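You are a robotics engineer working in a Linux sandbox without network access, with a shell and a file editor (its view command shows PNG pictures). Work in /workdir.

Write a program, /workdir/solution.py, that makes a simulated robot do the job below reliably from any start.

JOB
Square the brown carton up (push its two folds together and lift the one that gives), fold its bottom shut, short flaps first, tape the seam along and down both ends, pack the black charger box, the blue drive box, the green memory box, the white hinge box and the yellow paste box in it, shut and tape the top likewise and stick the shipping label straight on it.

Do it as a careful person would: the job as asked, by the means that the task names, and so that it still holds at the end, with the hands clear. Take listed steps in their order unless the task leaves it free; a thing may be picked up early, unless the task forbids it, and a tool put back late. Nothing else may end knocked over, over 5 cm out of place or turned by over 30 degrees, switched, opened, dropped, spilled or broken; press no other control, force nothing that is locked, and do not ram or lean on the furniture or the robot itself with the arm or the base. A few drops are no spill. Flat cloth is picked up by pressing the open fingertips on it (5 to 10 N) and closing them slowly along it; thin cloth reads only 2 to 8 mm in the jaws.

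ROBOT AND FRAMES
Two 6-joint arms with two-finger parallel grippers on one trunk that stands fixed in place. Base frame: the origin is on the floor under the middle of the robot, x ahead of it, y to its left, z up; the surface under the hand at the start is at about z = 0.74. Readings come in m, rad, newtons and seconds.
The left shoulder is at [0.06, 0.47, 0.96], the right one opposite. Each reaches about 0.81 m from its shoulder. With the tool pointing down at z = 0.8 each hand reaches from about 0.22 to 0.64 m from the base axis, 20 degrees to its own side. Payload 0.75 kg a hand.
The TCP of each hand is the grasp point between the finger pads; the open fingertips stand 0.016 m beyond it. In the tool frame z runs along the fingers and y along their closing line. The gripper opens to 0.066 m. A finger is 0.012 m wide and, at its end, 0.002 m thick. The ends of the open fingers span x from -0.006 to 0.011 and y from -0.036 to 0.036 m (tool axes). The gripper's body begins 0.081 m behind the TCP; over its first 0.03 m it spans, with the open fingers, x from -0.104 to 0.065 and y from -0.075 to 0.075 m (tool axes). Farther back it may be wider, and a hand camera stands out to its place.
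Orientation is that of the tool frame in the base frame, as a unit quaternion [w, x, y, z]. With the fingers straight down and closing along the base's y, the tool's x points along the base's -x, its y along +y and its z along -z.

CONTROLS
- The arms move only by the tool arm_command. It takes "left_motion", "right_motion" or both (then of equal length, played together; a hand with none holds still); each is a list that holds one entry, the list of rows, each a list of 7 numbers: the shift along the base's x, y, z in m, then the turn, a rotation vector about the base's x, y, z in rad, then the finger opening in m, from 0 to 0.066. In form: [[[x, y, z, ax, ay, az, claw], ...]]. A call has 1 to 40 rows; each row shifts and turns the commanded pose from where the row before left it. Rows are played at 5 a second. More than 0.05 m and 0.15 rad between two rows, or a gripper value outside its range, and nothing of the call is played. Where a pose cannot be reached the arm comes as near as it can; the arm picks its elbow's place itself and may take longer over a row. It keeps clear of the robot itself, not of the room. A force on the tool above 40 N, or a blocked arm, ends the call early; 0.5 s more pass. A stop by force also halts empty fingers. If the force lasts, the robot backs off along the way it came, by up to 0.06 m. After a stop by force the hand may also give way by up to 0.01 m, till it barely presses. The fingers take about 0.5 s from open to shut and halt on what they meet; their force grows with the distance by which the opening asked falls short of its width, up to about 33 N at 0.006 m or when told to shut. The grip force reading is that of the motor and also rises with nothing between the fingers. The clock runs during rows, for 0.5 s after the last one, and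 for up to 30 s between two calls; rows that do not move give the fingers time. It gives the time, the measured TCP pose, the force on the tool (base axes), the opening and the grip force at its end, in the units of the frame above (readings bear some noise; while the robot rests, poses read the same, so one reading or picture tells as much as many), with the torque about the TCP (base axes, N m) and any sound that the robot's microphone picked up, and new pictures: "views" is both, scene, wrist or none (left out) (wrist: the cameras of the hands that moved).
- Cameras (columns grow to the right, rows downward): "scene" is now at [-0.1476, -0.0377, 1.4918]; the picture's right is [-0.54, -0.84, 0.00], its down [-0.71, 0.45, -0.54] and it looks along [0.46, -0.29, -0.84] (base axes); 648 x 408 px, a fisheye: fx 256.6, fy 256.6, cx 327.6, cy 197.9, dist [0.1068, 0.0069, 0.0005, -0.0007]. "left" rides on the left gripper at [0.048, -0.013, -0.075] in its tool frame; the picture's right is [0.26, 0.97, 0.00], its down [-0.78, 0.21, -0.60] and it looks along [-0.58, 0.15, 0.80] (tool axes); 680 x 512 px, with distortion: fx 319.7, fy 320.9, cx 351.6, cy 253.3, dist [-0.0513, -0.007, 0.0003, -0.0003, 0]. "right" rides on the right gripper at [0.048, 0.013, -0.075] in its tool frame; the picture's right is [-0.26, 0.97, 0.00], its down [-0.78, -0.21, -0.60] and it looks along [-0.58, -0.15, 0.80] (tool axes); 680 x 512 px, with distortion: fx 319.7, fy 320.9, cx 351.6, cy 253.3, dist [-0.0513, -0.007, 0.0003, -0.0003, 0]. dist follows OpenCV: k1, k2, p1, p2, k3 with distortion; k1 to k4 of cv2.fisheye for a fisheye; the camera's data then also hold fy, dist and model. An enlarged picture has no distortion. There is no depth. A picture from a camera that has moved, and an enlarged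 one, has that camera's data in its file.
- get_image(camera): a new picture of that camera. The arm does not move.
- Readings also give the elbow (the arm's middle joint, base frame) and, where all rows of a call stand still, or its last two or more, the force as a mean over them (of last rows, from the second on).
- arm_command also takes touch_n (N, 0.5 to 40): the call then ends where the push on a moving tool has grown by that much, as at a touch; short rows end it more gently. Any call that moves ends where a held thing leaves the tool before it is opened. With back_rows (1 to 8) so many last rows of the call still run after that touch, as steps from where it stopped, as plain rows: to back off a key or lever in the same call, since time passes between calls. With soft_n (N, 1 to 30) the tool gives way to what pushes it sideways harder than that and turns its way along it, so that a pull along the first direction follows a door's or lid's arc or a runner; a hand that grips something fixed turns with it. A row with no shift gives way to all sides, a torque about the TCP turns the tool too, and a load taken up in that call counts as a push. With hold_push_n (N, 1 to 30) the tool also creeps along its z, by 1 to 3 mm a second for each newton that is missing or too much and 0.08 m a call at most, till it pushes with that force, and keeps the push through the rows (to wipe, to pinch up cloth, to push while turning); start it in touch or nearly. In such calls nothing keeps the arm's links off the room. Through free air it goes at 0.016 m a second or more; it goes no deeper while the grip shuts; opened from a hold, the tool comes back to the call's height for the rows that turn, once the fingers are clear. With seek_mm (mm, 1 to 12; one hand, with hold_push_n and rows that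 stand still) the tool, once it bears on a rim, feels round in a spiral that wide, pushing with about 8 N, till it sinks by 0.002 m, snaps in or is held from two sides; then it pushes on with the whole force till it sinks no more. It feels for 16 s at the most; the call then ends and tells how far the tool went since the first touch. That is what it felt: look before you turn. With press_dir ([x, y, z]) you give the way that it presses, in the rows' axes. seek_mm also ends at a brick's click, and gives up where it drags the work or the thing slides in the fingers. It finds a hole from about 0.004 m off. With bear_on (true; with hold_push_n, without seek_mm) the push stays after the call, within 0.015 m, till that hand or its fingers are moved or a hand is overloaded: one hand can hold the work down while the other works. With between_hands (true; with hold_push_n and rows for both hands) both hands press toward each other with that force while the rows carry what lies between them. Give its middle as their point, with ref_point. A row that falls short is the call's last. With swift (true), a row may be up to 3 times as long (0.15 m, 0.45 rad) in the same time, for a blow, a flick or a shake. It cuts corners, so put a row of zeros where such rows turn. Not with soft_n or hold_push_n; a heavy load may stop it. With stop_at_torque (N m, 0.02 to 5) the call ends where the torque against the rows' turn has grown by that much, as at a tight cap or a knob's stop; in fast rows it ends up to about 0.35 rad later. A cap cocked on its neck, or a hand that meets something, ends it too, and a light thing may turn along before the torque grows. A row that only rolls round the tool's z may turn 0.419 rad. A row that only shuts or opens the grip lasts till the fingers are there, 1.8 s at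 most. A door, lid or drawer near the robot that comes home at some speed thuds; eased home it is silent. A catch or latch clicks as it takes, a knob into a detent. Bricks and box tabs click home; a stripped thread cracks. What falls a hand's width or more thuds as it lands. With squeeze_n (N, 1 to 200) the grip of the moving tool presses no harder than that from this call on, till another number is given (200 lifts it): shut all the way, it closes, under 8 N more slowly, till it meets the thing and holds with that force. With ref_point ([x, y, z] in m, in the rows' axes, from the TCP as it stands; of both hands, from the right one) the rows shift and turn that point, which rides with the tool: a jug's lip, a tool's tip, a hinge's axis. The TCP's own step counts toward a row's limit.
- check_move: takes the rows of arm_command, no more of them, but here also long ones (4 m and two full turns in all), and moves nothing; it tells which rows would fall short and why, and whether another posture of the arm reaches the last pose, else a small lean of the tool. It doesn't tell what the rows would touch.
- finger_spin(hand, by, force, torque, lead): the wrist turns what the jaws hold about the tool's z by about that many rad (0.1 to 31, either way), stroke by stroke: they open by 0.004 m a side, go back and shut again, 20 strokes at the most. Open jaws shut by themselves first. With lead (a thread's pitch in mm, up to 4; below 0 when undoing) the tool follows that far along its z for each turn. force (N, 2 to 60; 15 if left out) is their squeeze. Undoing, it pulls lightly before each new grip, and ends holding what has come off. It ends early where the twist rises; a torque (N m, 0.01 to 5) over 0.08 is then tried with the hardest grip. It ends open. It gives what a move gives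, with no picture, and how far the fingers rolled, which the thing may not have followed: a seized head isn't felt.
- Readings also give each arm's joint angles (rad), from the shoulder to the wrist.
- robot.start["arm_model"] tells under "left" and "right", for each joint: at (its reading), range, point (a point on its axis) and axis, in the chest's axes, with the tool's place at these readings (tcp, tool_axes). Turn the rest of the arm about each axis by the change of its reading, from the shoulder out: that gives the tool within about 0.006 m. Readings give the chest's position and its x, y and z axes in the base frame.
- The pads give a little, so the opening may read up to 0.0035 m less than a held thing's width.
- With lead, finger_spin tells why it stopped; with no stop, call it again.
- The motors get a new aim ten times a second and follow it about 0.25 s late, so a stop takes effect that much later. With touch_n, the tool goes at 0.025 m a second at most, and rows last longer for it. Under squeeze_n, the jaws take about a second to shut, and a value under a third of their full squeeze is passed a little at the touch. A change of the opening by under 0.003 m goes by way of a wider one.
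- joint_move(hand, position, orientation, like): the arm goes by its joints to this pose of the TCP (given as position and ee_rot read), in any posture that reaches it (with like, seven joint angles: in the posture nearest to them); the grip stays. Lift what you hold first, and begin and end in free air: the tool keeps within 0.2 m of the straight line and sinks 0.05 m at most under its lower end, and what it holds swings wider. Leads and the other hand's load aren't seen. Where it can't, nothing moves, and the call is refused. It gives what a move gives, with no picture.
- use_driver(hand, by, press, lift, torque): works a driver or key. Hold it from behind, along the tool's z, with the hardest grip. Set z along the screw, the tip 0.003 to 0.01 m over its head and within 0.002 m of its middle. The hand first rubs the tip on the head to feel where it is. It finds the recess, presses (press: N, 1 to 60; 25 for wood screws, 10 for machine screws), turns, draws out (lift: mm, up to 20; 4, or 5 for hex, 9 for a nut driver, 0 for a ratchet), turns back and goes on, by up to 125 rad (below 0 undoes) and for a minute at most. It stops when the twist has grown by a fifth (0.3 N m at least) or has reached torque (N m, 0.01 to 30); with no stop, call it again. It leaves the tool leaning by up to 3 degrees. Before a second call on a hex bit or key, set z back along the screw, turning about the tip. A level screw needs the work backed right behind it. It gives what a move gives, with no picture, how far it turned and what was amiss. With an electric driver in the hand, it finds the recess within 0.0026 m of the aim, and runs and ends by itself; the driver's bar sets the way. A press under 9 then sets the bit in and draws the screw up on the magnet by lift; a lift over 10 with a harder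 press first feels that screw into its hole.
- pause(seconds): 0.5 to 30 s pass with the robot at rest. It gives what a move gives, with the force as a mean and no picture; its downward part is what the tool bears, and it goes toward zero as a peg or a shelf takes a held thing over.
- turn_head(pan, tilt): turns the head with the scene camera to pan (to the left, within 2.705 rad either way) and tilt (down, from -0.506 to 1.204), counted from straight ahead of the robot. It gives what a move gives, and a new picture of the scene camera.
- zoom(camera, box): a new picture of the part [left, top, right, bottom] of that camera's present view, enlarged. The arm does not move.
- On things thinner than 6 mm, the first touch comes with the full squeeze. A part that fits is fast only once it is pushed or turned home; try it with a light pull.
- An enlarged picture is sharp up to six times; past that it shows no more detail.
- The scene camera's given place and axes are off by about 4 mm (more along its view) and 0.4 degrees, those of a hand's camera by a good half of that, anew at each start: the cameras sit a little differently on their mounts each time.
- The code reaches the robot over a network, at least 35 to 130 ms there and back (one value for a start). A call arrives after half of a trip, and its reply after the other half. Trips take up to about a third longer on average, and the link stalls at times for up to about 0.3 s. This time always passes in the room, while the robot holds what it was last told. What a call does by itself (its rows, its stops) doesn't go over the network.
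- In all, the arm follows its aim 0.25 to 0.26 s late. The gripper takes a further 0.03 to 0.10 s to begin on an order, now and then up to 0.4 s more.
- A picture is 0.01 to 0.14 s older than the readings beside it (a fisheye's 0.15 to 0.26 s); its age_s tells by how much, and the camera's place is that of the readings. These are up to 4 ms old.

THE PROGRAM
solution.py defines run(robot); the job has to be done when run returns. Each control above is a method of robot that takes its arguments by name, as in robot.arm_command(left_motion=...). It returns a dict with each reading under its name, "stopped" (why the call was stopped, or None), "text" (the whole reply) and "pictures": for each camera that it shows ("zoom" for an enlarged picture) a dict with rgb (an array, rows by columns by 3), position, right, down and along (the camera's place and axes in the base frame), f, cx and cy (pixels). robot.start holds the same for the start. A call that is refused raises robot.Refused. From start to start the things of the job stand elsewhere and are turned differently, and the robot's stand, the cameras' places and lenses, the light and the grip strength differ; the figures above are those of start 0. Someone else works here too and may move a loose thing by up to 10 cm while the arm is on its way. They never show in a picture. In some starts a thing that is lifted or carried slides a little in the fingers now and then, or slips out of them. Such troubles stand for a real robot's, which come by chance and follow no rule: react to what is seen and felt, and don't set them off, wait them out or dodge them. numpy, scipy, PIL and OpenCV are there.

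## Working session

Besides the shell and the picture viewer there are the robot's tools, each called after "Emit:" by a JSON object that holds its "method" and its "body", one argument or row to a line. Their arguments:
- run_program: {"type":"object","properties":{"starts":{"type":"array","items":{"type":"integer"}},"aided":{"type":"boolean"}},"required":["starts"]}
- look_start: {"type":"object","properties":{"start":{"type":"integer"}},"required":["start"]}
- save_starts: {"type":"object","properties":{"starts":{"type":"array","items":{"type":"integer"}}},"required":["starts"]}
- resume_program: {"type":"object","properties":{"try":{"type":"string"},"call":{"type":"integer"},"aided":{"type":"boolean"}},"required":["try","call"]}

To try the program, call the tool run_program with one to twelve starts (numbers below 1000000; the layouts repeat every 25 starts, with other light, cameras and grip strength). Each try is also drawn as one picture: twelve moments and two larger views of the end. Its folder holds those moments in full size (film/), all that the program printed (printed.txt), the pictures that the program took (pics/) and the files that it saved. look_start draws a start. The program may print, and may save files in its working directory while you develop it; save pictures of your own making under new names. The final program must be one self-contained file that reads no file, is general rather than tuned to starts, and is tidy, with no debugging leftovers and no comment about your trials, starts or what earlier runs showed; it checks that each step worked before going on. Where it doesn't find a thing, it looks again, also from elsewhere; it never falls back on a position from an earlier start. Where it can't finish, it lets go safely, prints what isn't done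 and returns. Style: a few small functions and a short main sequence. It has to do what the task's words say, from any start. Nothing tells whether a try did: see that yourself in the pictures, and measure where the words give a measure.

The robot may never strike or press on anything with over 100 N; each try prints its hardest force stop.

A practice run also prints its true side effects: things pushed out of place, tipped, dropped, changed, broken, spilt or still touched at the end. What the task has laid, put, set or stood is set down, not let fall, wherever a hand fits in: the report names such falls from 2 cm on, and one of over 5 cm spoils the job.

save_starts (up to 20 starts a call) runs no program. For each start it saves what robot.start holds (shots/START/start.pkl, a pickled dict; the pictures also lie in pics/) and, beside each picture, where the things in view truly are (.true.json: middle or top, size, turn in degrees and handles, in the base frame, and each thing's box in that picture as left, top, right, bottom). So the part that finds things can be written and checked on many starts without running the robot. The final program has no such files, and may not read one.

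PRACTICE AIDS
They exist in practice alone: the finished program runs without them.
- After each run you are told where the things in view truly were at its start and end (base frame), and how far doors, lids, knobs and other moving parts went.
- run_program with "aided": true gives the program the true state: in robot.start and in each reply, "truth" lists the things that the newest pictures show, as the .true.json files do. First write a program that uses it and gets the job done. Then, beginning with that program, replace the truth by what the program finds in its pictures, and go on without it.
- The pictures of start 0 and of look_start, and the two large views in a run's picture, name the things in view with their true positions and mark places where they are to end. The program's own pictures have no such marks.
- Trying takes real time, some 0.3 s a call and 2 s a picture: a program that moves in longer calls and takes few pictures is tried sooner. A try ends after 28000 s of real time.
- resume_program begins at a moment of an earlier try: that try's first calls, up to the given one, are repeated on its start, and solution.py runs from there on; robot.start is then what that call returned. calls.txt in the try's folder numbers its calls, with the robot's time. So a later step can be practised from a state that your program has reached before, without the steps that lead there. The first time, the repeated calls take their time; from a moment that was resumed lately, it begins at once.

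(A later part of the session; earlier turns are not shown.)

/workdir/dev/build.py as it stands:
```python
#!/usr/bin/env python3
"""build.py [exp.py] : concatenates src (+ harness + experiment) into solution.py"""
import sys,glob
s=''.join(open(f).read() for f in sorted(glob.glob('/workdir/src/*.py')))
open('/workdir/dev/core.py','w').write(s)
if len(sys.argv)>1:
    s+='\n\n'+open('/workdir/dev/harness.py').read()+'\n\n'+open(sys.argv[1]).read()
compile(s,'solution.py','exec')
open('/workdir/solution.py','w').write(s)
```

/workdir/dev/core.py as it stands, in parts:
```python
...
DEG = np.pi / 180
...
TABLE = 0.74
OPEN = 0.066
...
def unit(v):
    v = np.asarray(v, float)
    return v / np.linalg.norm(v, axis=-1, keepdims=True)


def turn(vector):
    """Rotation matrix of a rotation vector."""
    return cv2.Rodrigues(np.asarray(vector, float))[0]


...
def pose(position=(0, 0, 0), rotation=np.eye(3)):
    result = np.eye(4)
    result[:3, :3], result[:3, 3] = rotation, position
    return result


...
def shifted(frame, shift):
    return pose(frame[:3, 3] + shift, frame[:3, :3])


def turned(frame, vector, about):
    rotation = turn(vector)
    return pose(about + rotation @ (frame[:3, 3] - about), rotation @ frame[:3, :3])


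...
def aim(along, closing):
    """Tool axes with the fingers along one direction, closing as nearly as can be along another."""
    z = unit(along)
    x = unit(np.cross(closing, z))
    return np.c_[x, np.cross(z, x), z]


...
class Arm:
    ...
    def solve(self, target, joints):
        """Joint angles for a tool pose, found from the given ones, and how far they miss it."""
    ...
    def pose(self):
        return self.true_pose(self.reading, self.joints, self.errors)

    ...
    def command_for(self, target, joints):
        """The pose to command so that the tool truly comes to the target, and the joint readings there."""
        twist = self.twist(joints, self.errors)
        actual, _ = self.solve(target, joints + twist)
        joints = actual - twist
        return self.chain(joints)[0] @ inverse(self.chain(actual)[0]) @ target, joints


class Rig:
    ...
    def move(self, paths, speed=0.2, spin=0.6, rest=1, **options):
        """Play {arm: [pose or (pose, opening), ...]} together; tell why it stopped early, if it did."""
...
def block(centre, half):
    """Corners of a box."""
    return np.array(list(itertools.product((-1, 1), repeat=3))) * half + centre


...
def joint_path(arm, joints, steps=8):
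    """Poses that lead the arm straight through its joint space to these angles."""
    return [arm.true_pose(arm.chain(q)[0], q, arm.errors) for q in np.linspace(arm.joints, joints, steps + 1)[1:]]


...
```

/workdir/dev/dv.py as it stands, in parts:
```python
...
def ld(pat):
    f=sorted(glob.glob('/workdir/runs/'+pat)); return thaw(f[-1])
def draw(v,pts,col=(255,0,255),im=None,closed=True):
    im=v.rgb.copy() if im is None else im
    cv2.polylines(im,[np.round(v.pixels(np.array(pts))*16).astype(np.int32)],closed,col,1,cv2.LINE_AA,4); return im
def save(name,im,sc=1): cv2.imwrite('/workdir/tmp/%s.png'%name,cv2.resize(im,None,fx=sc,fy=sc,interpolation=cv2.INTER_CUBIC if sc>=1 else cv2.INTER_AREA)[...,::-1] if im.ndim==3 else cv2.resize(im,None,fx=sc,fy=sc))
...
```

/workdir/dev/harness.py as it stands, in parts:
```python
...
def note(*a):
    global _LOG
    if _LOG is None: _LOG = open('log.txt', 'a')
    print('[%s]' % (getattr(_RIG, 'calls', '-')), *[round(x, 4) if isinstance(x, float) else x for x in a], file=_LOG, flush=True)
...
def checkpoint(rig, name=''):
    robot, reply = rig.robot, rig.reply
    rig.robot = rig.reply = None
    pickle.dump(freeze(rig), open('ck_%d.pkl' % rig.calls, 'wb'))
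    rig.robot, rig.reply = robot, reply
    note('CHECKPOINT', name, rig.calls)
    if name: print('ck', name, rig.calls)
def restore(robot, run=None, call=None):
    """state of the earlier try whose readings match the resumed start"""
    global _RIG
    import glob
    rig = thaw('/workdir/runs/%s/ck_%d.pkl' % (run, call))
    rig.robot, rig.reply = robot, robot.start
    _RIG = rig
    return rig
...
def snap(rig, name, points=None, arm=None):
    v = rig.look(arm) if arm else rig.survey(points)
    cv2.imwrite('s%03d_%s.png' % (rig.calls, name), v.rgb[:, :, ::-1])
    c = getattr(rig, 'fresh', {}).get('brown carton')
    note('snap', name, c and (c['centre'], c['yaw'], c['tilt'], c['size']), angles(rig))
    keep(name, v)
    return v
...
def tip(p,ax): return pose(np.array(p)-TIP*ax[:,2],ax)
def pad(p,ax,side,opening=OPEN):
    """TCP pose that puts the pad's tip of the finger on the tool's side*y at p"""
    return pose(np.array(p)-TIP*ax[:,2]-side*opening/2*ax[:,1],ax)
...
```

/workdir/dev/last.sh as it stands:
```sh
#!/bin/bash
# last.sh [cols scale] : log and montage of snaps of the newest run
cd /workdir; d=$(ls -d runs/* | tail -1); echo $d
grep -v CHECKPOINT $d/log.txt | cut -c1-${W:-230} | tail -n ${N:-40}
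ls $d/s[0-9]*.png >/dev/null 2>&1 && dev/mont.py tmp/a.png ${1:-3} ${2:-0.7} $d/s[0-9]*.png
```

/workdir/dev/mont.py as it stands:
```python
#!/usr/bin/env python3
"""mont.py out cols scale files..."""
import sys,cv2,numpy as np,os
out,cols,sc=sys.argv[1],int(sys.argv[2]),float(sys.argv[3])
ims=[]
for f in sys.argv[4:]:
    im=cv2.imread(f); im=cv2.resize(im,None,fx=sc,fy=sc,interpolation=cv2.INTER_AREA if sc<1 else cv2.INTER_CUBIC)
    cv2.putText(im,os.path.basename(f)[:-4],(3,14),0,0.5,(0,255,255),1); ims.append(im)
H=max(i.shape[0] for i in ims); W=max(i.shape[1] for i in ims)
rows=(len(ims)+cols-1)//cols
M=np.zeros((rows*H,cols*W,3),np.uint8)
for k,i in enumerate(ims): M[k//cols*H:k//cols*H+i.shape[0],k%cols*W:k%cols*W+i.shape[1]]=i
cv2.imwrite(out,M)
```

```bash
cd /workdir; cp tmp/a.png tmp/layouts.png; dev/mont.py tmp/b.png 2 1.0 runs/003_start0/pics/00[3-6]_zoom.png; cat tmp/lay.py
```

```text
import sys; sys.path.insert(0,'dev')
from dv import *
ims=[]
S=380
def px(p): p=np.array(p); return np.round(np.c_[(0.5-p[...,1])*S,(0.82-p[...,0])*S]).astype(np.int32)
cols={'black charger box':(0,0,0),'blue drive box':(0,0,255),'green memory box':(0,160,0),'white hinge box':(255,255,255),'yellow paste box':(255,255,0),'label feeder':(90,90,90),'shipping label':(255,200,255),'lithium cell':(255,0,0)}
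for i in range(25):
    T=truth0(i); im=np.full((int(0.68*S),int(1.1*S),3),190,np.uint8)
    for s in (1,-1):
        for r in (0.6,0.75): cv2.circle(im,tuple(int(v) for v in px([[0.06,0.47*s]])[0]),int(r*S),(150,150,200) if s>0 else (200,150,150),1)
    c=T.get('brown carton')
    if c is None:
        t=T['brown carton inside']; h=heading((t['yaw']+90)*DEG); c=dict(centre=np.r_[(np.array(t['top'])+0.045*h)[:2],0.742],yaw=t['yaw'])
    F=pose(c['centre'],turn(Z*c['yaw']*DEG))
    cv2.polylines(im,[px(place(F,[[-.12,-.14,0],[.3,-.14,0],[.3,.14,0],[-.12,.14,0]]))],True,(120,70,0),1)
    cv2.polylines(im,[px(place(F,[[-.12,-.05,0],[.12,-.05,0],[.12,.05,0],[-.12,.05,0]]))],True,(120,70,0),2)
    for k,col in cols.items():
        if k in T: cv2.fillPoly(im,[px(topface(T[k]))],col)
    cv2.putText(im,'%d (%.2f,%.2f) %d'%(i,*c['centre'][:2],c['yaw']+90),(3,14),0,0.5,(0,0,0),1)
    cv2.rectangle(im,(0,0),im.shape[1::-1],(0,0,0),1)
    ims.append(im)
save('a',tile(ims,5),0.9)
```

View /workdir/tmp/b.png

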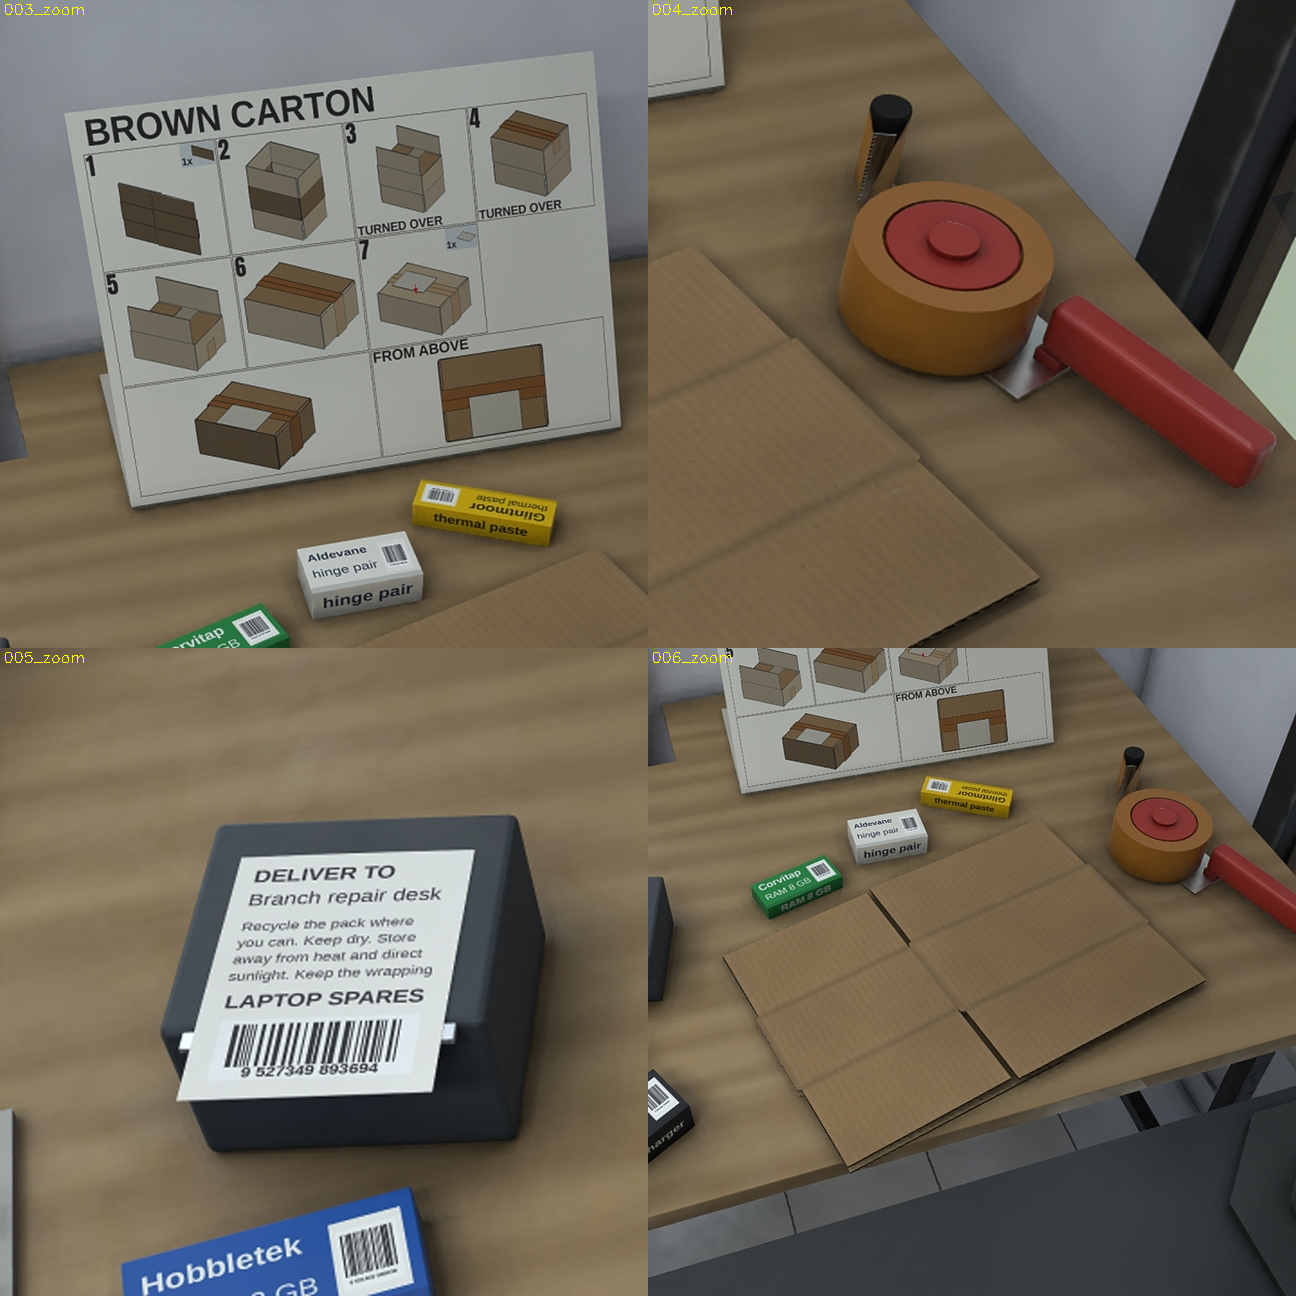

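View /workdir/tmp/layouts.png

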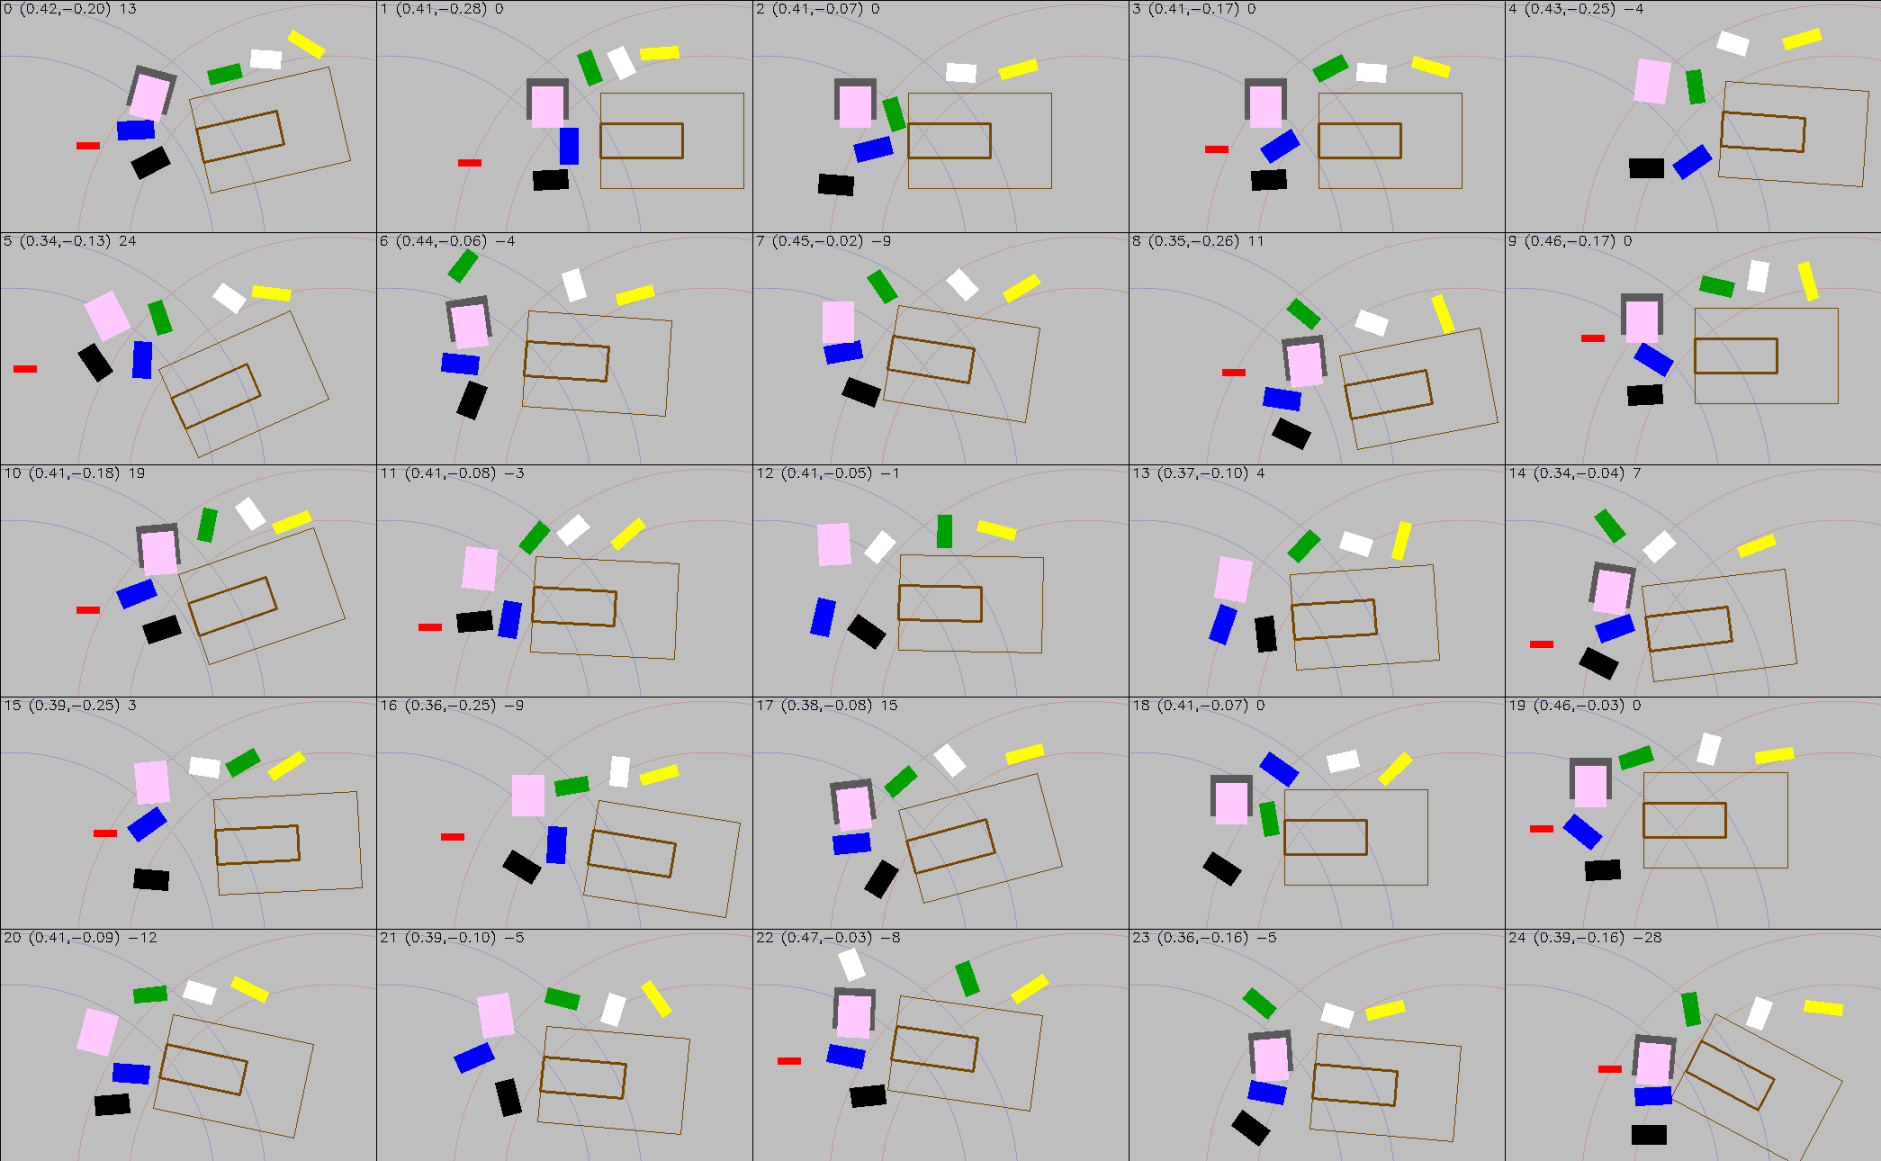

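```bash
cd /workdir; grep -v CHECK runs/017_start19/log.txt | cut -c1-260 | tail -32; python3 - <<'E'
import sys; sys.path.insert(0,'dev')
from dv import *
rig=ld('015_start19/ck_77.pkl')
for k,t in rig.truth.items():
    if 'carton' in k: print(k,{a:b for a,b in t.items() if a not in('name','box','moves')})
print(rig.left.limits)
E
```

```text
[78] t125  R p[ 0.433 -0.016  0.896] e[  6  -1 -14] r1.9 F[ 5  3 -1] w66.1 q[0.7 0.6 1.5 1.2 0.7 0. ] 
[79] t127  R p[ 0.433 -0.016  0.897] e[  6  -1 -14] r1.9 F[ 5  4 -2] w66.1 q[0.7 0.6 1.5 1.2 0.7 0. ] 
[80] snap t130_0 ([0.465, -0.006, 0.742], -89.0, 0, [0.24, 0.101, 0.004]) {'fbf': 0, 'rbf': 0, 'rw': 133, 'bw': 46, 'bbf': 1, 'rtf': 0, 'btf': 0, 'ftf': 0}
[81] t130  R p[ 0.435 -0.246  0.892] e[8 2 2] r2.0 F[ 0 -1  1] w66.1 q[ 0.2  0.3  2.   1.2  1.  -0.5] 
[82] snap b ([0.465, -0.006, 0.742], -89.0, 0, [0.24, 0.101, 0.004]) {'fbf': 0, 'rw': 81, 'rbf': 0, 'rtf': 0, 'bbf': 1, 'lbf': 0, 'bw': 98, 'lw': 81}
[83] t133  R p[ 0.433 -0.019  0.906] e[ 6 -5 -5] r1.7 F[-4 -4  0] w66.1 q[ 0.7  0.6  1.5  1.2  0.7 -0. ] 
[84] t139  L p[ 0.321 -0.062  0.75 ] e[ 4  1 13] r1.1 F[1 0 8] w0.0 q[ 1.3  1.1  1.1 -1.   1.   0.4] R p[ 0.433 -0.019  0.906] e[ 6 -4 -4] r1.7 F[-4 -4  1] w66.1 q[ 0.7  0.6  1.5  1.2  0.7 -0. ] {'seconds': 5}
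[85] snap t130_5 ([0.465, -0.006, 0.742], -89.0, 0, [0.24, 0.101, 0.004]) {'fbf': 0, 'rbf': 0, 'rw': 130, 'bw': 49, 'bbf': 1, 'rtf': 0, 'btf': 0, 'ftf': 0}
[86] t142  R p[ 0.435 -0.247  0.893] e[8 0 2] r1.9 F[2 1 2] w66.1 q[ 0.2  0.3  2.   1.2  1.  -0.5] 
[87] snap b ([0.465, -0.006, 0.742], -89.0, 0, [0.24, 0.101, 0.004]) {'fbf': 0, 'rbf': 0, 'rw': 81, 'rtf': 0, 'bbf': 1, 'lbf': 0, 'bw': 98, 'lw': 81}
[88] t145  R p[ 0.432 -0.022  0.905] e[ 5 -7 -6] r1.8 F[-5 -4  1] w66.1 q[ 0.7  0.6  1.5  1.2  0.7 -0. ] 
[89] t156  L p[ 0.321 -0.062  0.75 ] e[ 4  1 13] r1.1 F[0 0 8] w0.0 q[ 1.3  1.1  1.1 -1.   1.   0.4] R p[ 0.433 -0.02   0.905] e[ 6 -6 -5] r1.9 F[-3 -3  0] w66.1 q[ 0.7  0.6  1.5  1.2  0.7 -0. ] {'seconds': 10}
[90] snap t130_10 ([0.465, -0.006, 0.742], -89.0, 0, [0.24, 0.101, 0.004]) {'fbf': 0, 'rbf': 0, 'rw': 130, 'bw': 49, 'bbf': 1, 'rtf': 0, 'btf': 0, 'ftf': 0}
[91] t159  R p[ 0.433 -0.246  0.894] e[6 1 4] r2.1 F[1 0 1] w66.1 q[ 0.2  0.3  2.   1.2  1.  -0.5] 
[92] snap b ([0.465, -0.006, 0.742], -89.0, 0, [0.24, 0.101, 0.004]) {'fbf': 0, 'rbf': 0, 'rw': 81, 'rtf': 0, 'bbf': 1, 'lbf': 0, 'bw': 98, 'lw': 81}
[93] t162  R p[ 0.434 -0.019  0.908] e[ 7 -4 -3] r2.0 F[-4 -4  1] w66.1 q[0.7 0.6 1.5 1.2 0.7 0. ] 
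[94] t193  L p[ 0.321 -0.062  0.75 ] e[ 4  1 13] r1.1 F[0 1 8] w0.0 q[ 1.3  1.1  1.1 -1.   1.   0.4] R p[ 0.435 -0.017  0.908] e[ 8 -2 -3] r2.0 F[-2 -2 -1] w66.1 q[0.7 0.6 1.5 1.2 0.7 0. ] {'seconds': 30}
[95] snap t130_30 ([0.465, -0.006, 0.742], -89.0, 0, [0.24, 0.101, 0.004]) {'fbf': 0, 'rbf': 0, 'rw': 130, 'bw': 49, 'bbf': 1, 'rtf': 0, 'btf': 0, 'ftf': 0}
[96] t196  R p[ 0.434 -0.246  0.894] e[7 1 3] r2.0 F[0 0 1] w66.1 q[ 0.2  0.3  2.   1.2  1.  -0.5] 
[97] snap b ([0.465, -0.006, 0.742], -89.0, 0, [0.24, 0.101, 0.004]) {'fbf': 0, 'rbf': 0, 'rw': 81, 'rtf': 0, 'bbf': 1, 'lbf': 0, 'bw': 98, 'lw': 81}
[98] t200  R p[0.446 0.004 0.895] e[ 19 -18  28] r2.9 F[2 1 5] w65.2 q[ 0.7  0.6  1.4  1.2  0.7 -0. ]  stops so far: 1, the hardest at 54 N stopped in row 16 (right hand): the force on the tool passed its limit at 54 N (the readings are from after the stop); t
[99] snap t150_0 ([0.483, 0.01, 0.743], -91.0, 1, [0.24, 0.101, 0.004]) {'rbf': 0, 'fbf': 1, 'rw': 135, 'bw': 45, 'bbf': 1, 'rtf': 0, 'btf': -1, 'ftf': 0}
[100] t204  R p[ 0.443 -0.248  0.902] e[16  0 12] r3.3 F[ 1 -1  1] w66.1 q[ 0.1  0.3  2.   1.3  1.  -0.5]  stops so far: 1, the hardest at 54 N
[101] snap b ([0.482, 0.01, 0.742], -91.0, 0, [0.24, 0.101, 0.004]) {'fbf': 0, 'rbf': 0, 'rw': 86, 'bbf': 1, 'rtf': 0, 'lbf': 0, 'bw': 93, 'lw': 86}
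[102] t208  R p[0.454 0.009 0.892] e[ 27 -13  25] r5.2 F[-10 -17  17] w65.4 q[ 0.7  0.7  1.4  1.3  0.7 -0. ]  stops so far: 1, the hardest at 54 N
[103] t218  L p[ 0.323 -0.061  0.75 ] e[ 6  2 13] r0.8 F[0 0 0] w0.0 q[ 1.3  1.1  1.1 -1.   1.   0.4] R p[0.455 0.01  0.892] e[ 28 -12  25] r5.5 F[ -6 -12  16] w65.3 q[ 0.7  0.7  1.4  1.3  0.6 -0. ] {'seconds': 10} stops so far: 1, the hardest at 54 N
[104] snap t150_10 ([0.501, 0.018, 0.746], -98.0, 2, [0.24, 0.101, 0.004]) {'rbf': 0, 'rw': 135, 'fbf': 2, 'bw': 45, 'bbf': 1, 'rtf': 0, 'btf': -1, 'ftf': 0}
[105] t222  R p[ 0.444 -0.248  0.902] e[17 -1 12] r3.2 F[0 1 2] w66.1 q[ 0.1  0.3  2.   1.2  1.  -0.5]  stops so far: 1, the hardest at 54 N
[106] snap b ([0.496, 0.013, 0.742], -99.0, 0, [0.24, 0.101, 0.004]) {'rbf': 0, 'fbf': 0, 'rw': 94, 'rtf': 0, 'bbf': 1, 'lbf': 0, 'bw': 85}
[107] t253  L p[ 0.323 -0.061  0.75 ] e[ 6  2 14] r0.7 F[0 0 0] w0.0 q[ 1.3  1.1  1.1 -1.   1.   0.4] R p[ 0.442 -0.249  0.899] e[15 -2  9] r3.0 F[0 0 1] w66.1 q[ 0.1  0.3  2.   1.3  1.  -0.5] {'seconds': 30} stops so far: 1, the hardest at 54 N
[108] snap w ([0.496, 0.013, 0.742], -99.0, 0, [0.24, 0.101, 0.004]) {'rbf': 0, 'fbf': 0, 'rw': 94, 'rtf': 0, 'bbf': 1, 'lbf': 0, 'bw': 85}
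brown carton {'centre': [0.465, -0.006, 0.742], 'size': [0.24, 0.101, 0.004], 'yaw': -89.0, 'tilt': 0, 'foot_top_z': [0.74, 0.744]}
brown carton inside {'top': [0.42, -0.007, 0.833], 'size': [0.228, 0.168], 'yaw': -89.0}
brown carton back bottom flap {'centre': [0.367, 0.112, 0.879], 'handles': [[0.33, 0.072, 0.878]], 'axis': [0.01, -1.0, 0.0], 'pivot': [0.413, 0.112, 0.88], 'now': 1.5, 'shut_open': [90.0, 0.0]}
brown carton back wall {'centre': [0.463, 0.113, 0.88], 'axis': [-1.0, -0.01, 0.0], 'pivot': [0.465, -0.007, 0.878], 'now': 48.6, 'shut_open': [90.0, 0.0]}
brown carton front bottom flap {'centre': [0.368, -0.007, 0.742], 'handles': [[0.331, 0.031, 0.742]], 'axis': [-0.01, 1.0, 0.0], 'pivot': [0.414, -0.007, 0.742], 'now': -0.0, 'shut_open': [90.0, 0.0]}
brown carton left bottom flap {'centre': [0.371, 0.079, 0.827], 'handles': [[0.334, 0.067, 0.854]], 'axis': [0.0, -0.39, 0.92], 'pivot': [0.417, 0.08, 0.827], 'now': 0.4, 'shut_open': [90.0, 0.0]}
brown carton left wall {'centre': [0.463, 0.175, 0.81], 'axis': [-1.0, -0.01, 0.0], 'pivot': [0.462, 0.233, 0.879], 'now': 131.4, 'shut_open': [90.0, 0.0]}
brown carton right bottom flap {'centre': [0.373, -0.069, 0.812], 'handles': [[0.336, -0.089, 0.79]], 'axis': [0.01, -0.66, -0.75], 'pivot': [0.419, -0.069, 0.812], 'now': -0.0, 'shut_open': [90.0, 0.0]}
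brown carton back top flap {'centre': [0.56, 0.114, 0.88], 'handles': [[0.597, 0.114, 0.88]], 'axis': [-0.01, 1.0, 0.0], 'pivot': [0.514, 0.113, 0.88], 'now': 0.0, 'shut_open': [90.0, 0.0]}
brown carton front top flap {'centre': [0.563, -0.022, 0.742], 'handles': [[0.6, -0.022, 0.742]], 'axis': [-0.01, -1.0, 0.0], 'pivot': [0.517, -0.022, 0.742], 'now': 0.0, 'shut_open': [90.0, 0.0]}
brown carton left top flap {'centre': [0.552, 0.005, 0.749], 'handles': [[0.59, 0.005, 0.749]], 'axis': [0.0, 1.0, -0.03], 'pivot': [0.507, 0.005, 0.749], 'now': 0.0, 'shut_open': [90.0, 0.0]}
brown carton right wall {'centre': [0.465, -0.068, 0.812], 'axis': [-1.0, -0.01, 0.0], 'pivot': [0.466, -0.126, 0.743], 'now': 131.4, 'shut_open': [90.0, 0.0]}
brown carton right top flap {'centre': [0.558, -0.067, 0.812], 'handles': [[0.595, -0.067, 0.812]], 'axis': [-0.01, 0.66, 0.75], 'pivot': [0.512, -0.068, 0.812], 'now': -0.0, 'shut_open': [90.0, 0.0]}
[[-3.054  3.054]
 [-1.815  1.222]
 [ 0.035  3.107]
 [-3.054  3.054]
 [-1.833  2.199]
 [-3.054  3.054]]
```

```bash
cd /workdir; cat >> dev/harness.py <<'E'
HALF=np.array([0.1235,0.0935,0.05])
def truebox(rig):
    """carton frame from truth: x to the left wall, z to the top, y to the back wall"""
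    t=rig.truth; c=np.array(t['brown carton']['centre']); f=rig.fresh
    for k in ('left wall','right wall','back wall'):
        if 'brown carton '+k in f: z=-unit(f['brown carton '+k]['axis']); break
    else: z=None
    for k,s in (('front bottom flap',1),('back bottom flap',-1),('front top flap',-1),('back top flap',1)):
        if 'brown carton '+k in f: x=s*unit(f['brown carton '+k]['axis']); break
    else: x=None
    y=unit(np.cross(z,x)); x=np.cross(y,z)
    w=[f['brown carton '+k]['now'] for k in ('left wall','right wall') if 'brown carton '+k in f]+[180-f['brown carton back wall']['now'] for k in [0] if 'brown carton back wall' in f]
    a=np.mean(w)*DEG
    B=pose(c+0.00175*y+0.09*(y*np.sin(a)-x*np.cos(a)),np.c_[x,y,z]); note('box',B[:3,3],x,z,a/DEG)
    return B,a
def clasp(arm,box,back,lean,spot,clear,shear=0):
    n=-arm.side*turn(Z*shear)@X; b=turn(Z*shear)@np.array(back,float)
    z=n*np.cos(lean)-b*np.sin(lean); x=-b*np.cos(lean)-n*np.sin(lean)
    p=arm.side*HALF[0]*X+turn(Z*shear)@np.array(spot,float)-n*clear
    return box@tip(p,np.c_[x,np.cross(z,x),z])
def reach(arm,poses,seed):
    q=np.array(seed,float); out=[]; worst=0
    for T in poses:
        q,m=arm.solve(T,q); out.append(q); worst=max(worst,m)
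    return np.array(out),worst
def travel2(rig,goals,speed=0.22,opening={}):
    paths={}
    for arm,(T,seed) in goals.items():
        q,miss=arm.solve(T,np.array(seed,float)); cmd,q=arm.command_for(T,q); note('travel',arm.name,q,miss)
        paths[arm]=[(p,opening.get(arm,arm.opening)) for p in joint_path(arm,q,12)]
    return rig.move(paths,speed=speed,spin=0.7,rest=2)
E
cat > dev/e.py <<'E'
def run(robot):
    rig=restore(robot,'015_start19',77); L,R=rig.arms
    c=np.array([0.467,-0.021,TABLE]); ALL=block([0.43,-0.05,0.88],[0.16,0.22,0.14])
    aR=aim([0,1,-0.8],Y)
    B=c+[-0.04,-0.12,0.0035]
    def at(a): return pad(B+0.165*np.array([0,-np.cos(a*DEG),np.sin(a*DEG)])+[0,0.012,0.005],aR,-1)
    def go(a0,a1): rig.move({R:[at(a) for a in np.linspace(a0,a1,6)[1:]]},speed=0.1,rest=2)
    rig.move({R:[at(130),at(137)]},speed=0.05,rest=2); snap(rig,'over',ALL)
    go(137,50)
    rig.move({L:[shifted(L.goal,0.03*Z),shifted(L.goal,[-0.04,0,0.06]),shifted(L.goal,[-0.06,0.1,0.2])]})
    snap(rig,'tube',ALL); box,a=truebox(rig); sh=a-90*DEG
    def G(arm,b,clear,lean=25): return clasp(arm,b,-Z,lean*DEG,[0,0.03,0],clear,-sh)
    travel2(rig,{A:(shifted(G(A,box,0.03),0.06*Z),[0.3,0.2,2,1.2,1,0] if A is R else [0.3,0.2,2,-1.2,1,0]) for A in (L,R)},opening={L:OPEN})
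    rig.move({A:[G(A,box,0.03),G(A,box,0.005)] for A in (L,R)},rest=2)
    snap(rig,'near',ALL); checkpoint(rig,'near')
    rig.move({A:[G(A,box,-0.018)] for A in (L,R)},speed=0.04,rest=2)
    snap(rig,'squeeze',ALL)
    up=pose([0.42,-0.08,0.93],box[:3,:3])
    rig.move({A:[G(A,shifted(box,0.1*Z),-0.018),G(A,up,-0.018)] for A in (L,R)},speed=0.1,rest=2)
    snap(rig,'lift',ALL)
    rig.move({A:[G(A,turned(up,Y*t*DEG,up[:3,3]),-0.018) for t in range(10,91,10)] for A in (L,R)},speed=0.1,spin=0.5,rest=2)
    snap(rig,'turn',ALL); truebox(rig)
    end=turned(up,Y*90*DEG,up[:3,3]); end[2,3]=TABLE+0.1415
    rig.move({A:[G(A,end,-0.018)] for A in (L,R)},speed=0.06,rest=2)
    rig.move({A:[G(A,end,0.0),G(A,end,0.04)] for A in (L,R)},speed=0.06,rest=2)
    snap(rig,'stand',ALL); truebox(rig); checkpoint(rig,'stand')
E
python3 dev/build.py dev/e.py
```

```text
(no output)
```

Emit:
{"method": "resume_program", "body": {
  "try": "015_start19",
  "call": 77,
  "aided": true
}}

```text
start 19: the program ran to its end; ended at 151 s after 17 calls; force stops 1, the hardest at 40 N; side effects: none; picture: runs/024_start19/film.png
truly, at the start (base frame, m): brown carton middle [0.46, -0.025, 0.742], turned -90.0 degrees; black charger box middle [0.313, 0.214, 0.758], turned -87.0 degrees; brown carton inside top [0.415, -0.025, 0.833], turned -90.0 degrees; blue drive box middle [0.425, 0.274, 0.751], turned 50.0 degrees; green memory box middle [0.642, 0.118, 0.749], turned -72.0 degrees; white hinge box middle [0.668, -0.095, 0.754], turned 164.0 degrees; yellow paste box middle [0.648, -0.287, 0.751], turned -82.0 degrees; shipping label middle [0.558, 0.25, 0.815], turned -90.0 degrees; brown carton back bottom flap middle [0.364, -0.205, 0.752], turned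 to 0.0 degrees (shut 90.0, open 0.0); label feeder middle [0.581, 0.25, 0.777], turned -90.0 degrees; brown carton back wall middle [0.46, -0.205, 0.752], turned to 178.0 degrees (shut 90.0, open 0.0); brown carton front bottom flap middle [0.364, -0.025, 0.742], turned to 0.0 degrees (shut 90.0, open 0.0); brown carton left bottom flap middle [0.368, 0.005, 0.749], turned to 0.0 degrees (shut 90.0, open 0.0); lithium cell middle [0.396, 0.393, 0.755], turned 90.0 degrees; lithium cell middle [0.434, 0.393, 0.755], turned -90.0 degrees; brown carton left wall middle [0.46, 0.005, 0.749], turned to 2.0 degrees (shut 90.0, open 0.0)
truly, at the end (base frame, m): brown carton middle [0.617, 0.034, 0.742], turned -110.0 degrees; black charger box middle [0.313, 0.214, 0.758], turned -87.0 degrees; brown carton inside top [0.575, 0.049, 0.833], turned -110.0 degrees; blue drive box middle [0.425, 0.274, 0.751], turned 50.0 degrees; green memory box middle [0.711, 0.151, 0.749], turned -23.0 degrees; white hinge box middle [0.77, -0.096, 0.754], turned 170.0 degrees; yellow paste box middle [0.648, -0.287, 0.751], turned -82.0 degrees; shipping label middle [0.558, 0.25, 0.815], turned -90.0 degrees; brown carton back bottom flap middle [0.47, -0.092, 0.81], turned to 1.7 degrees (shut 90.0, open 0.0); brown carton right bottom flap middle [0.461, -0.128, 0.774], turned to -0.8 degrees (shut 90.0, open 0.0); brown carton front bottom flap middle [0.526, 0.066, 0.742], turned to 0.2 degrees (shut 90.0, open 0.0); brown carton left bottom flap middle [0.542, 0.099, 0.778], turned to 0.5 degrees (shut 90.0, open 0.0); brown carton back wall middle [0.561, -0.124, 0.811], turned to 158.6 degrees (shut 90.0, open 0.0); red tape gun middle [0.454, -0.466, 0.769], turned 10.0 degrees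; brown carton right wall middle [0.548, -0.159, 0.775], turned to 21.4 degrees (shut 90.0, open 0.0); brown carton left wall middle [0.629, 0.069, 0.778], turned to 21.4 degrees (shut 90.0, open 0.0)
truly, parts that move: brown carton back bottom flap turns from 90 (shut) to 0 (open) degrees: 0 at the start, -1.4 to 2.5 on the way, 1.7 at the end; brown carton back wall turns from 90 (shut) to 0 (open) degrees: 178 at the start, 45 to 178 on the way, 158.6 at the end; brown carton front bottom flap turns from 90 (shut) to 0 (open) degrees: 0 at the start, 0 to 0.2 on the way, 0.2 at the end; brown carton left bottom flap turns from 90 (shut) to 0 (open) degrees: 0 at the start, 0 to 0.5 on the way, 0.5 at the end; brown carton left wall turns from 90 (shut) to 0 (open) degrees: 2 at the start, 2 to 131.4 on the way, 21.4 at the end; brown carton right bottom flap turns from 90 (shut) to 0 (open) degrees: -0 at the start, -0.9 to -0 on the way, -0.8 at the end; brown carton right wall turns from 90 (shut) to 0 (open) degrees: 131.4 at the start, 21.1 to 135 on the way, 21.4 at the end; brown carton right top flap turns from 90 (shut) to 0 (open) degrees: -0 at the start, -0 to 0.6 on the way, 0.6 at the end
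ck near 85
ck stand 94
```

```bash
cd /workdir; dev/last.sh 4 0.6
```

```text
runs/024_start19
[78] t125  R p[ 0.435 -0.01   0.896] e[  8 -10  -1] r2.2 F[ -8 -12   8] w66.1 q[ 0.7  0.6  1.5  1.2  0.7 -0. ] 
[79] snap over ([0.465, -0.006, 0.742], -89.0, 0, [0.24, 0.101, 0.004]) {'rbf': 0, 'fbf': 0, 'rw': 135, 'bw': 45, 'bbf': 1, 'rtf': 0, 'btf': 0, 'ftf': 0}
[80] t130  R p[ 0.435 -0.226  0.913] e[8 1 2] r1.8 F[1 1 1] w66.1 q[ 0.2  0.3  2.   1.2  1.  -0.4] 
[81] t131  L p[ 0.292 -0.056  0.777] e[  35  -94 -160] r2.2 F[ 1 -7 -2] w0.0 q[ 1.4  1.   1.2 -0.9  1.1  0.4]  left hand out of reach, approached as far as the arm can: row 3 (row 3: the arm would meet the robot's body; short by 0
[82] snap tube ([0.465, -0.006, 0.742], -89.0, 0, [0.24, 0.101, 0.004]) {'fbf': 0, 'rw': 79, 'rbf': 0, 'bbf': 1, 'rtf': 0, 'lbf': 0, 'bw': 100, 'btf': 0}
[82] box [ 0.465 -0.023  0.832] [-0.01  1.    0.  ] [ 1.    0.01 -0.  ] 79.2
[82] travel left [ 0.394  0.377  2.359 -2.984  1.084  1.799] 0.2317
[82] travel right [0.273 0.647 2.138 2.392 1.488 1.958] 0.0
[83] t132  L p[ 0.308 -0.085  0.76 ] e[-201 -367 -165] r39.4 F[ 2 -9  0] w32.2 q[ 1.4  1.1  0.9 -0.9  1.1  0.3] R p[ 0.435 -0.224  0.913] e[-25 -28  -1] r174.5 F[0 0 0] w66.1 q[ 0.2  0.3  2.   1.3  1.  -0.4]  left hand out of reac
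[84] t136  L p[0.38  0.001 0.777] e[ -77 -114  -88] r29.7 F[ 1 -4 -4] w49.7 q[ 1.1  0.8  1.9 -2.5  0.7  1.3] R p[ 0.457 -0.21   0.887] e[ -3 -39  29] r76.3 F[1 0 2] w66.1 q[ 0.3  0.4  2.3  2.5  0.9 -3. ]  right hand out of reach, 
[85] snap near ([0.509, 0.007, 0.742], -97.0, 0, [0.24, 0.101, 0.004]) {'fbf': 0, 'rw': 74, 'rbf': 0, 'lbf': 0, 'bbf': 1, 'rtf': 0, 'bw': 105, 'lw': 74}
[86] t138  L p[ 0.383 -0.019  0.784] e[ -74 -111  -77] r29.9 F[-1  3  2] w49.7 q[ 1.1  0.8  1.8 -2.4  0.7  1.3] R p[ 0.453 -0.189  0.888] e[ -6 -41  26] r77.3 F[-2 -1  3] w66.1 q[ 0.4  0.4  2.3  2.6  0.8 -3. ]  stops so far: 1, th
[87] snap squeeze ([0.509, 0.007, 0.742], -97.0, 0, [0.24, 0.101, 0.004]) {'fbf': 0, 'rw': 74, 'rbf': 0, 'bbf': 1, 'rtf': 0, 'lbf': 0, 'bw': 105, 'lw': 74}
[88] t142  L p[ 0.338 -0.078  0.88 ] e[ -74 -112  -79] r30.0 F[-1  4  1] w49.7 q[ 1.2  0.6  1.7 -1.9  0.6  0.8] R p[ 0.412 -0.244  0.981] e[ -2 -38  21] r76.1 F[ 3  2 -1] w66.1 q[ 0.3 -0.1  2.4  2.2  0.7 -2.7]  stops so far: 1, th
[89] snap lift ([0.498, -0.012, 0.743], -90.0, 1, [0.24, 0.101, 0.004]) {'bbf': -1, 'rbf': 0, 'bw': 107, 'fbf': 0, 'lbf': 0, 'rw': 73, 'lw': 73, 'rtf': 0}
[90] t147  L p[ 0.364 -0.077  0.848] e[ -85 -111  -90] r29.9 F[-7  5  2] w49.3 q[ 0.8  1.   0.8  0.9  1.2 -1.1] R p[ 0.441 -0.253  0.958] e[ -9 -48  22] r78.2 F[-5 -1  0] w66.1 q[ 0.1  0.4  1.6  1.   1.4 -0.4]  stops so far: 1, th
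[91] snap turn ([0.603, 0.027, 0.742], -107.0, 0, [0.24, 0.101, 0.004]) {'bbf': 2, 'rbf': 0, 'bw': 142, 'rw': 37, 'fbf': 0, 'lbf': 0, 'btf': 0, 'rtf': 0}
[91] box [ 0.582 -0.042  0.798] [0.289 0.957 0.   ] [ 0.957 -0.289 -0.   ] 37.2
[92] t149  L p[ 0.366 -0.078  0.801] e[ -82 -113  -88] r31.0 F[-7  6  3] w49.5 q[ 0.8  1.1  0.8  0.9  1.2 -1.1] R p[ 0.444 -0.253  0.911] e[ -6 -47  24] r77.9 F[1 1 0] w66.1 q[ 0.1  0.5  1.7  1.   1.4 -0.5]  stops so far: 1, the h
[93] t151  L p[ 0.378 -0.019  0.791] e[ -82 -110  -99] r31.8 F[ 6 -4 -2] w49.9 q[ 0.7  1.   1.1  0.9  1.1 -1.3] R p[ 0.433 -0.311  0.905] e[ -6 -48  19] r79.2 F[ 4  0 -2] w66.1 q[ 0.   0.5  1.7  1.   1.4 -0.6]  stops so far: 1, th
[94] snap stand ([0.617, 0.034, 0.742], -110.0, 0, [0.24, 0.101, 0.004]) {'bbf': 1, 'rbf': 0, 'fbf': 0, 'lbf': 0, 'bw': 158, 'rw': 21, 'lw': 21}
[94] box [ 0.589 -0.045  0.777] [0.331 0.944 0.   ] [ 0.944 -0.331 -0.   ] 21.4
```

View /workdir/tmp/a.png

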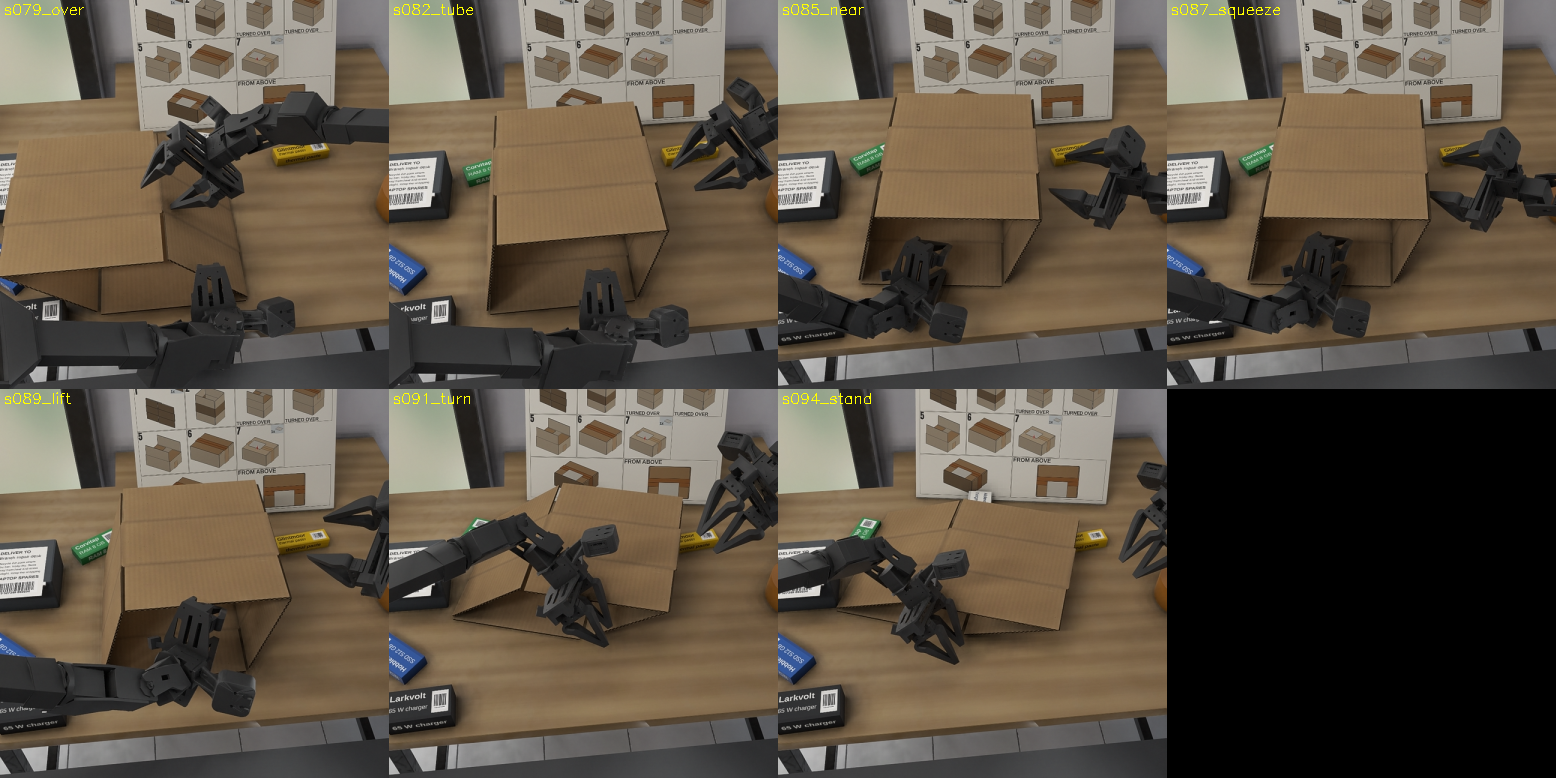

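```bash
cd /workdir; grep -n "out of reach" runs/024_start19/log.txt | cut -c100-700; cat runs/024_start19/calls.txt | tail -18 | cut -c1-300; python3 - <<'E'
import sys; sys.path.insert(0,'dev')
from dv import *
rig=ld('015_start19/ck_77.pkl')
v=rig.overview
im=v.rgb.copy()
for x in (0.1,0.15,0.2):
    draw(v,[[x,y,0.833] for y in np.linspace(-0.6,0.6,30)],im=im,closed=False)
save('a',im,2)
E
```

```text
9  1.1  0.4]  left hand out of reach, approached as far as the arm can: row 3 (row 3: the arm would meet the robot's body; short by 0.017 m and 0.0 rad)
0.9  1.1  0.3] R p[ 0.435 -0.224  0.913] e[-25 -28  -1] r174.5 F[0 0 0] w66.1 q[ 0.2  0.3  2.   1.3  1.  -0.4]  left hand out of reach, approached as far as the arm can: row 2 (row 2: joint 2 at its end (1 is at the shoulder); short by 0.012 m and 0.017 rad) the left wrist leant on something, up to 9 N stops so far: 1, the hardest at 40 N stopped in row 3 (left hand): the force on the tool passed its limit at 40 N (the readings are from after the stop); the commanded pose is now the measured one
5  0.7  1.3] R p[ 0.457 -0.21   0.887] e[ -3 -39  29] r76.3 F[1 0 2] w66.1 q[ 0.3  0.4  2.3  2.5  0.9 -3. ]  right hand out of reach, approached as far as the arm can: row 15 (row 15: joint 6 at its end (1 is at the shoulder); short by 0.002 m and 0.07 rad) the left wrist leant on something, up to 6 N stops so far: 1, the hardest at 40 N
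77 122.8 s zoom
78 125.3 s arm_command
79 125.4 s zoom
80 129.5 s arm_command
81 130.7 s arm_command
82 130.8 s zoom
83 132.2 s arm_command
84 136.5 s arm_command
85 136.6 s zoom
86 138.4 s arm_command
87 138.5 s zoom
88 141.7 s arm_command
89 141.8 s zoom
90 147.0 s arm_command
91 147.1 s zoom
92 149.0 s arm_command
93 151.2 s arm_command
94 151.3 s zoom
```

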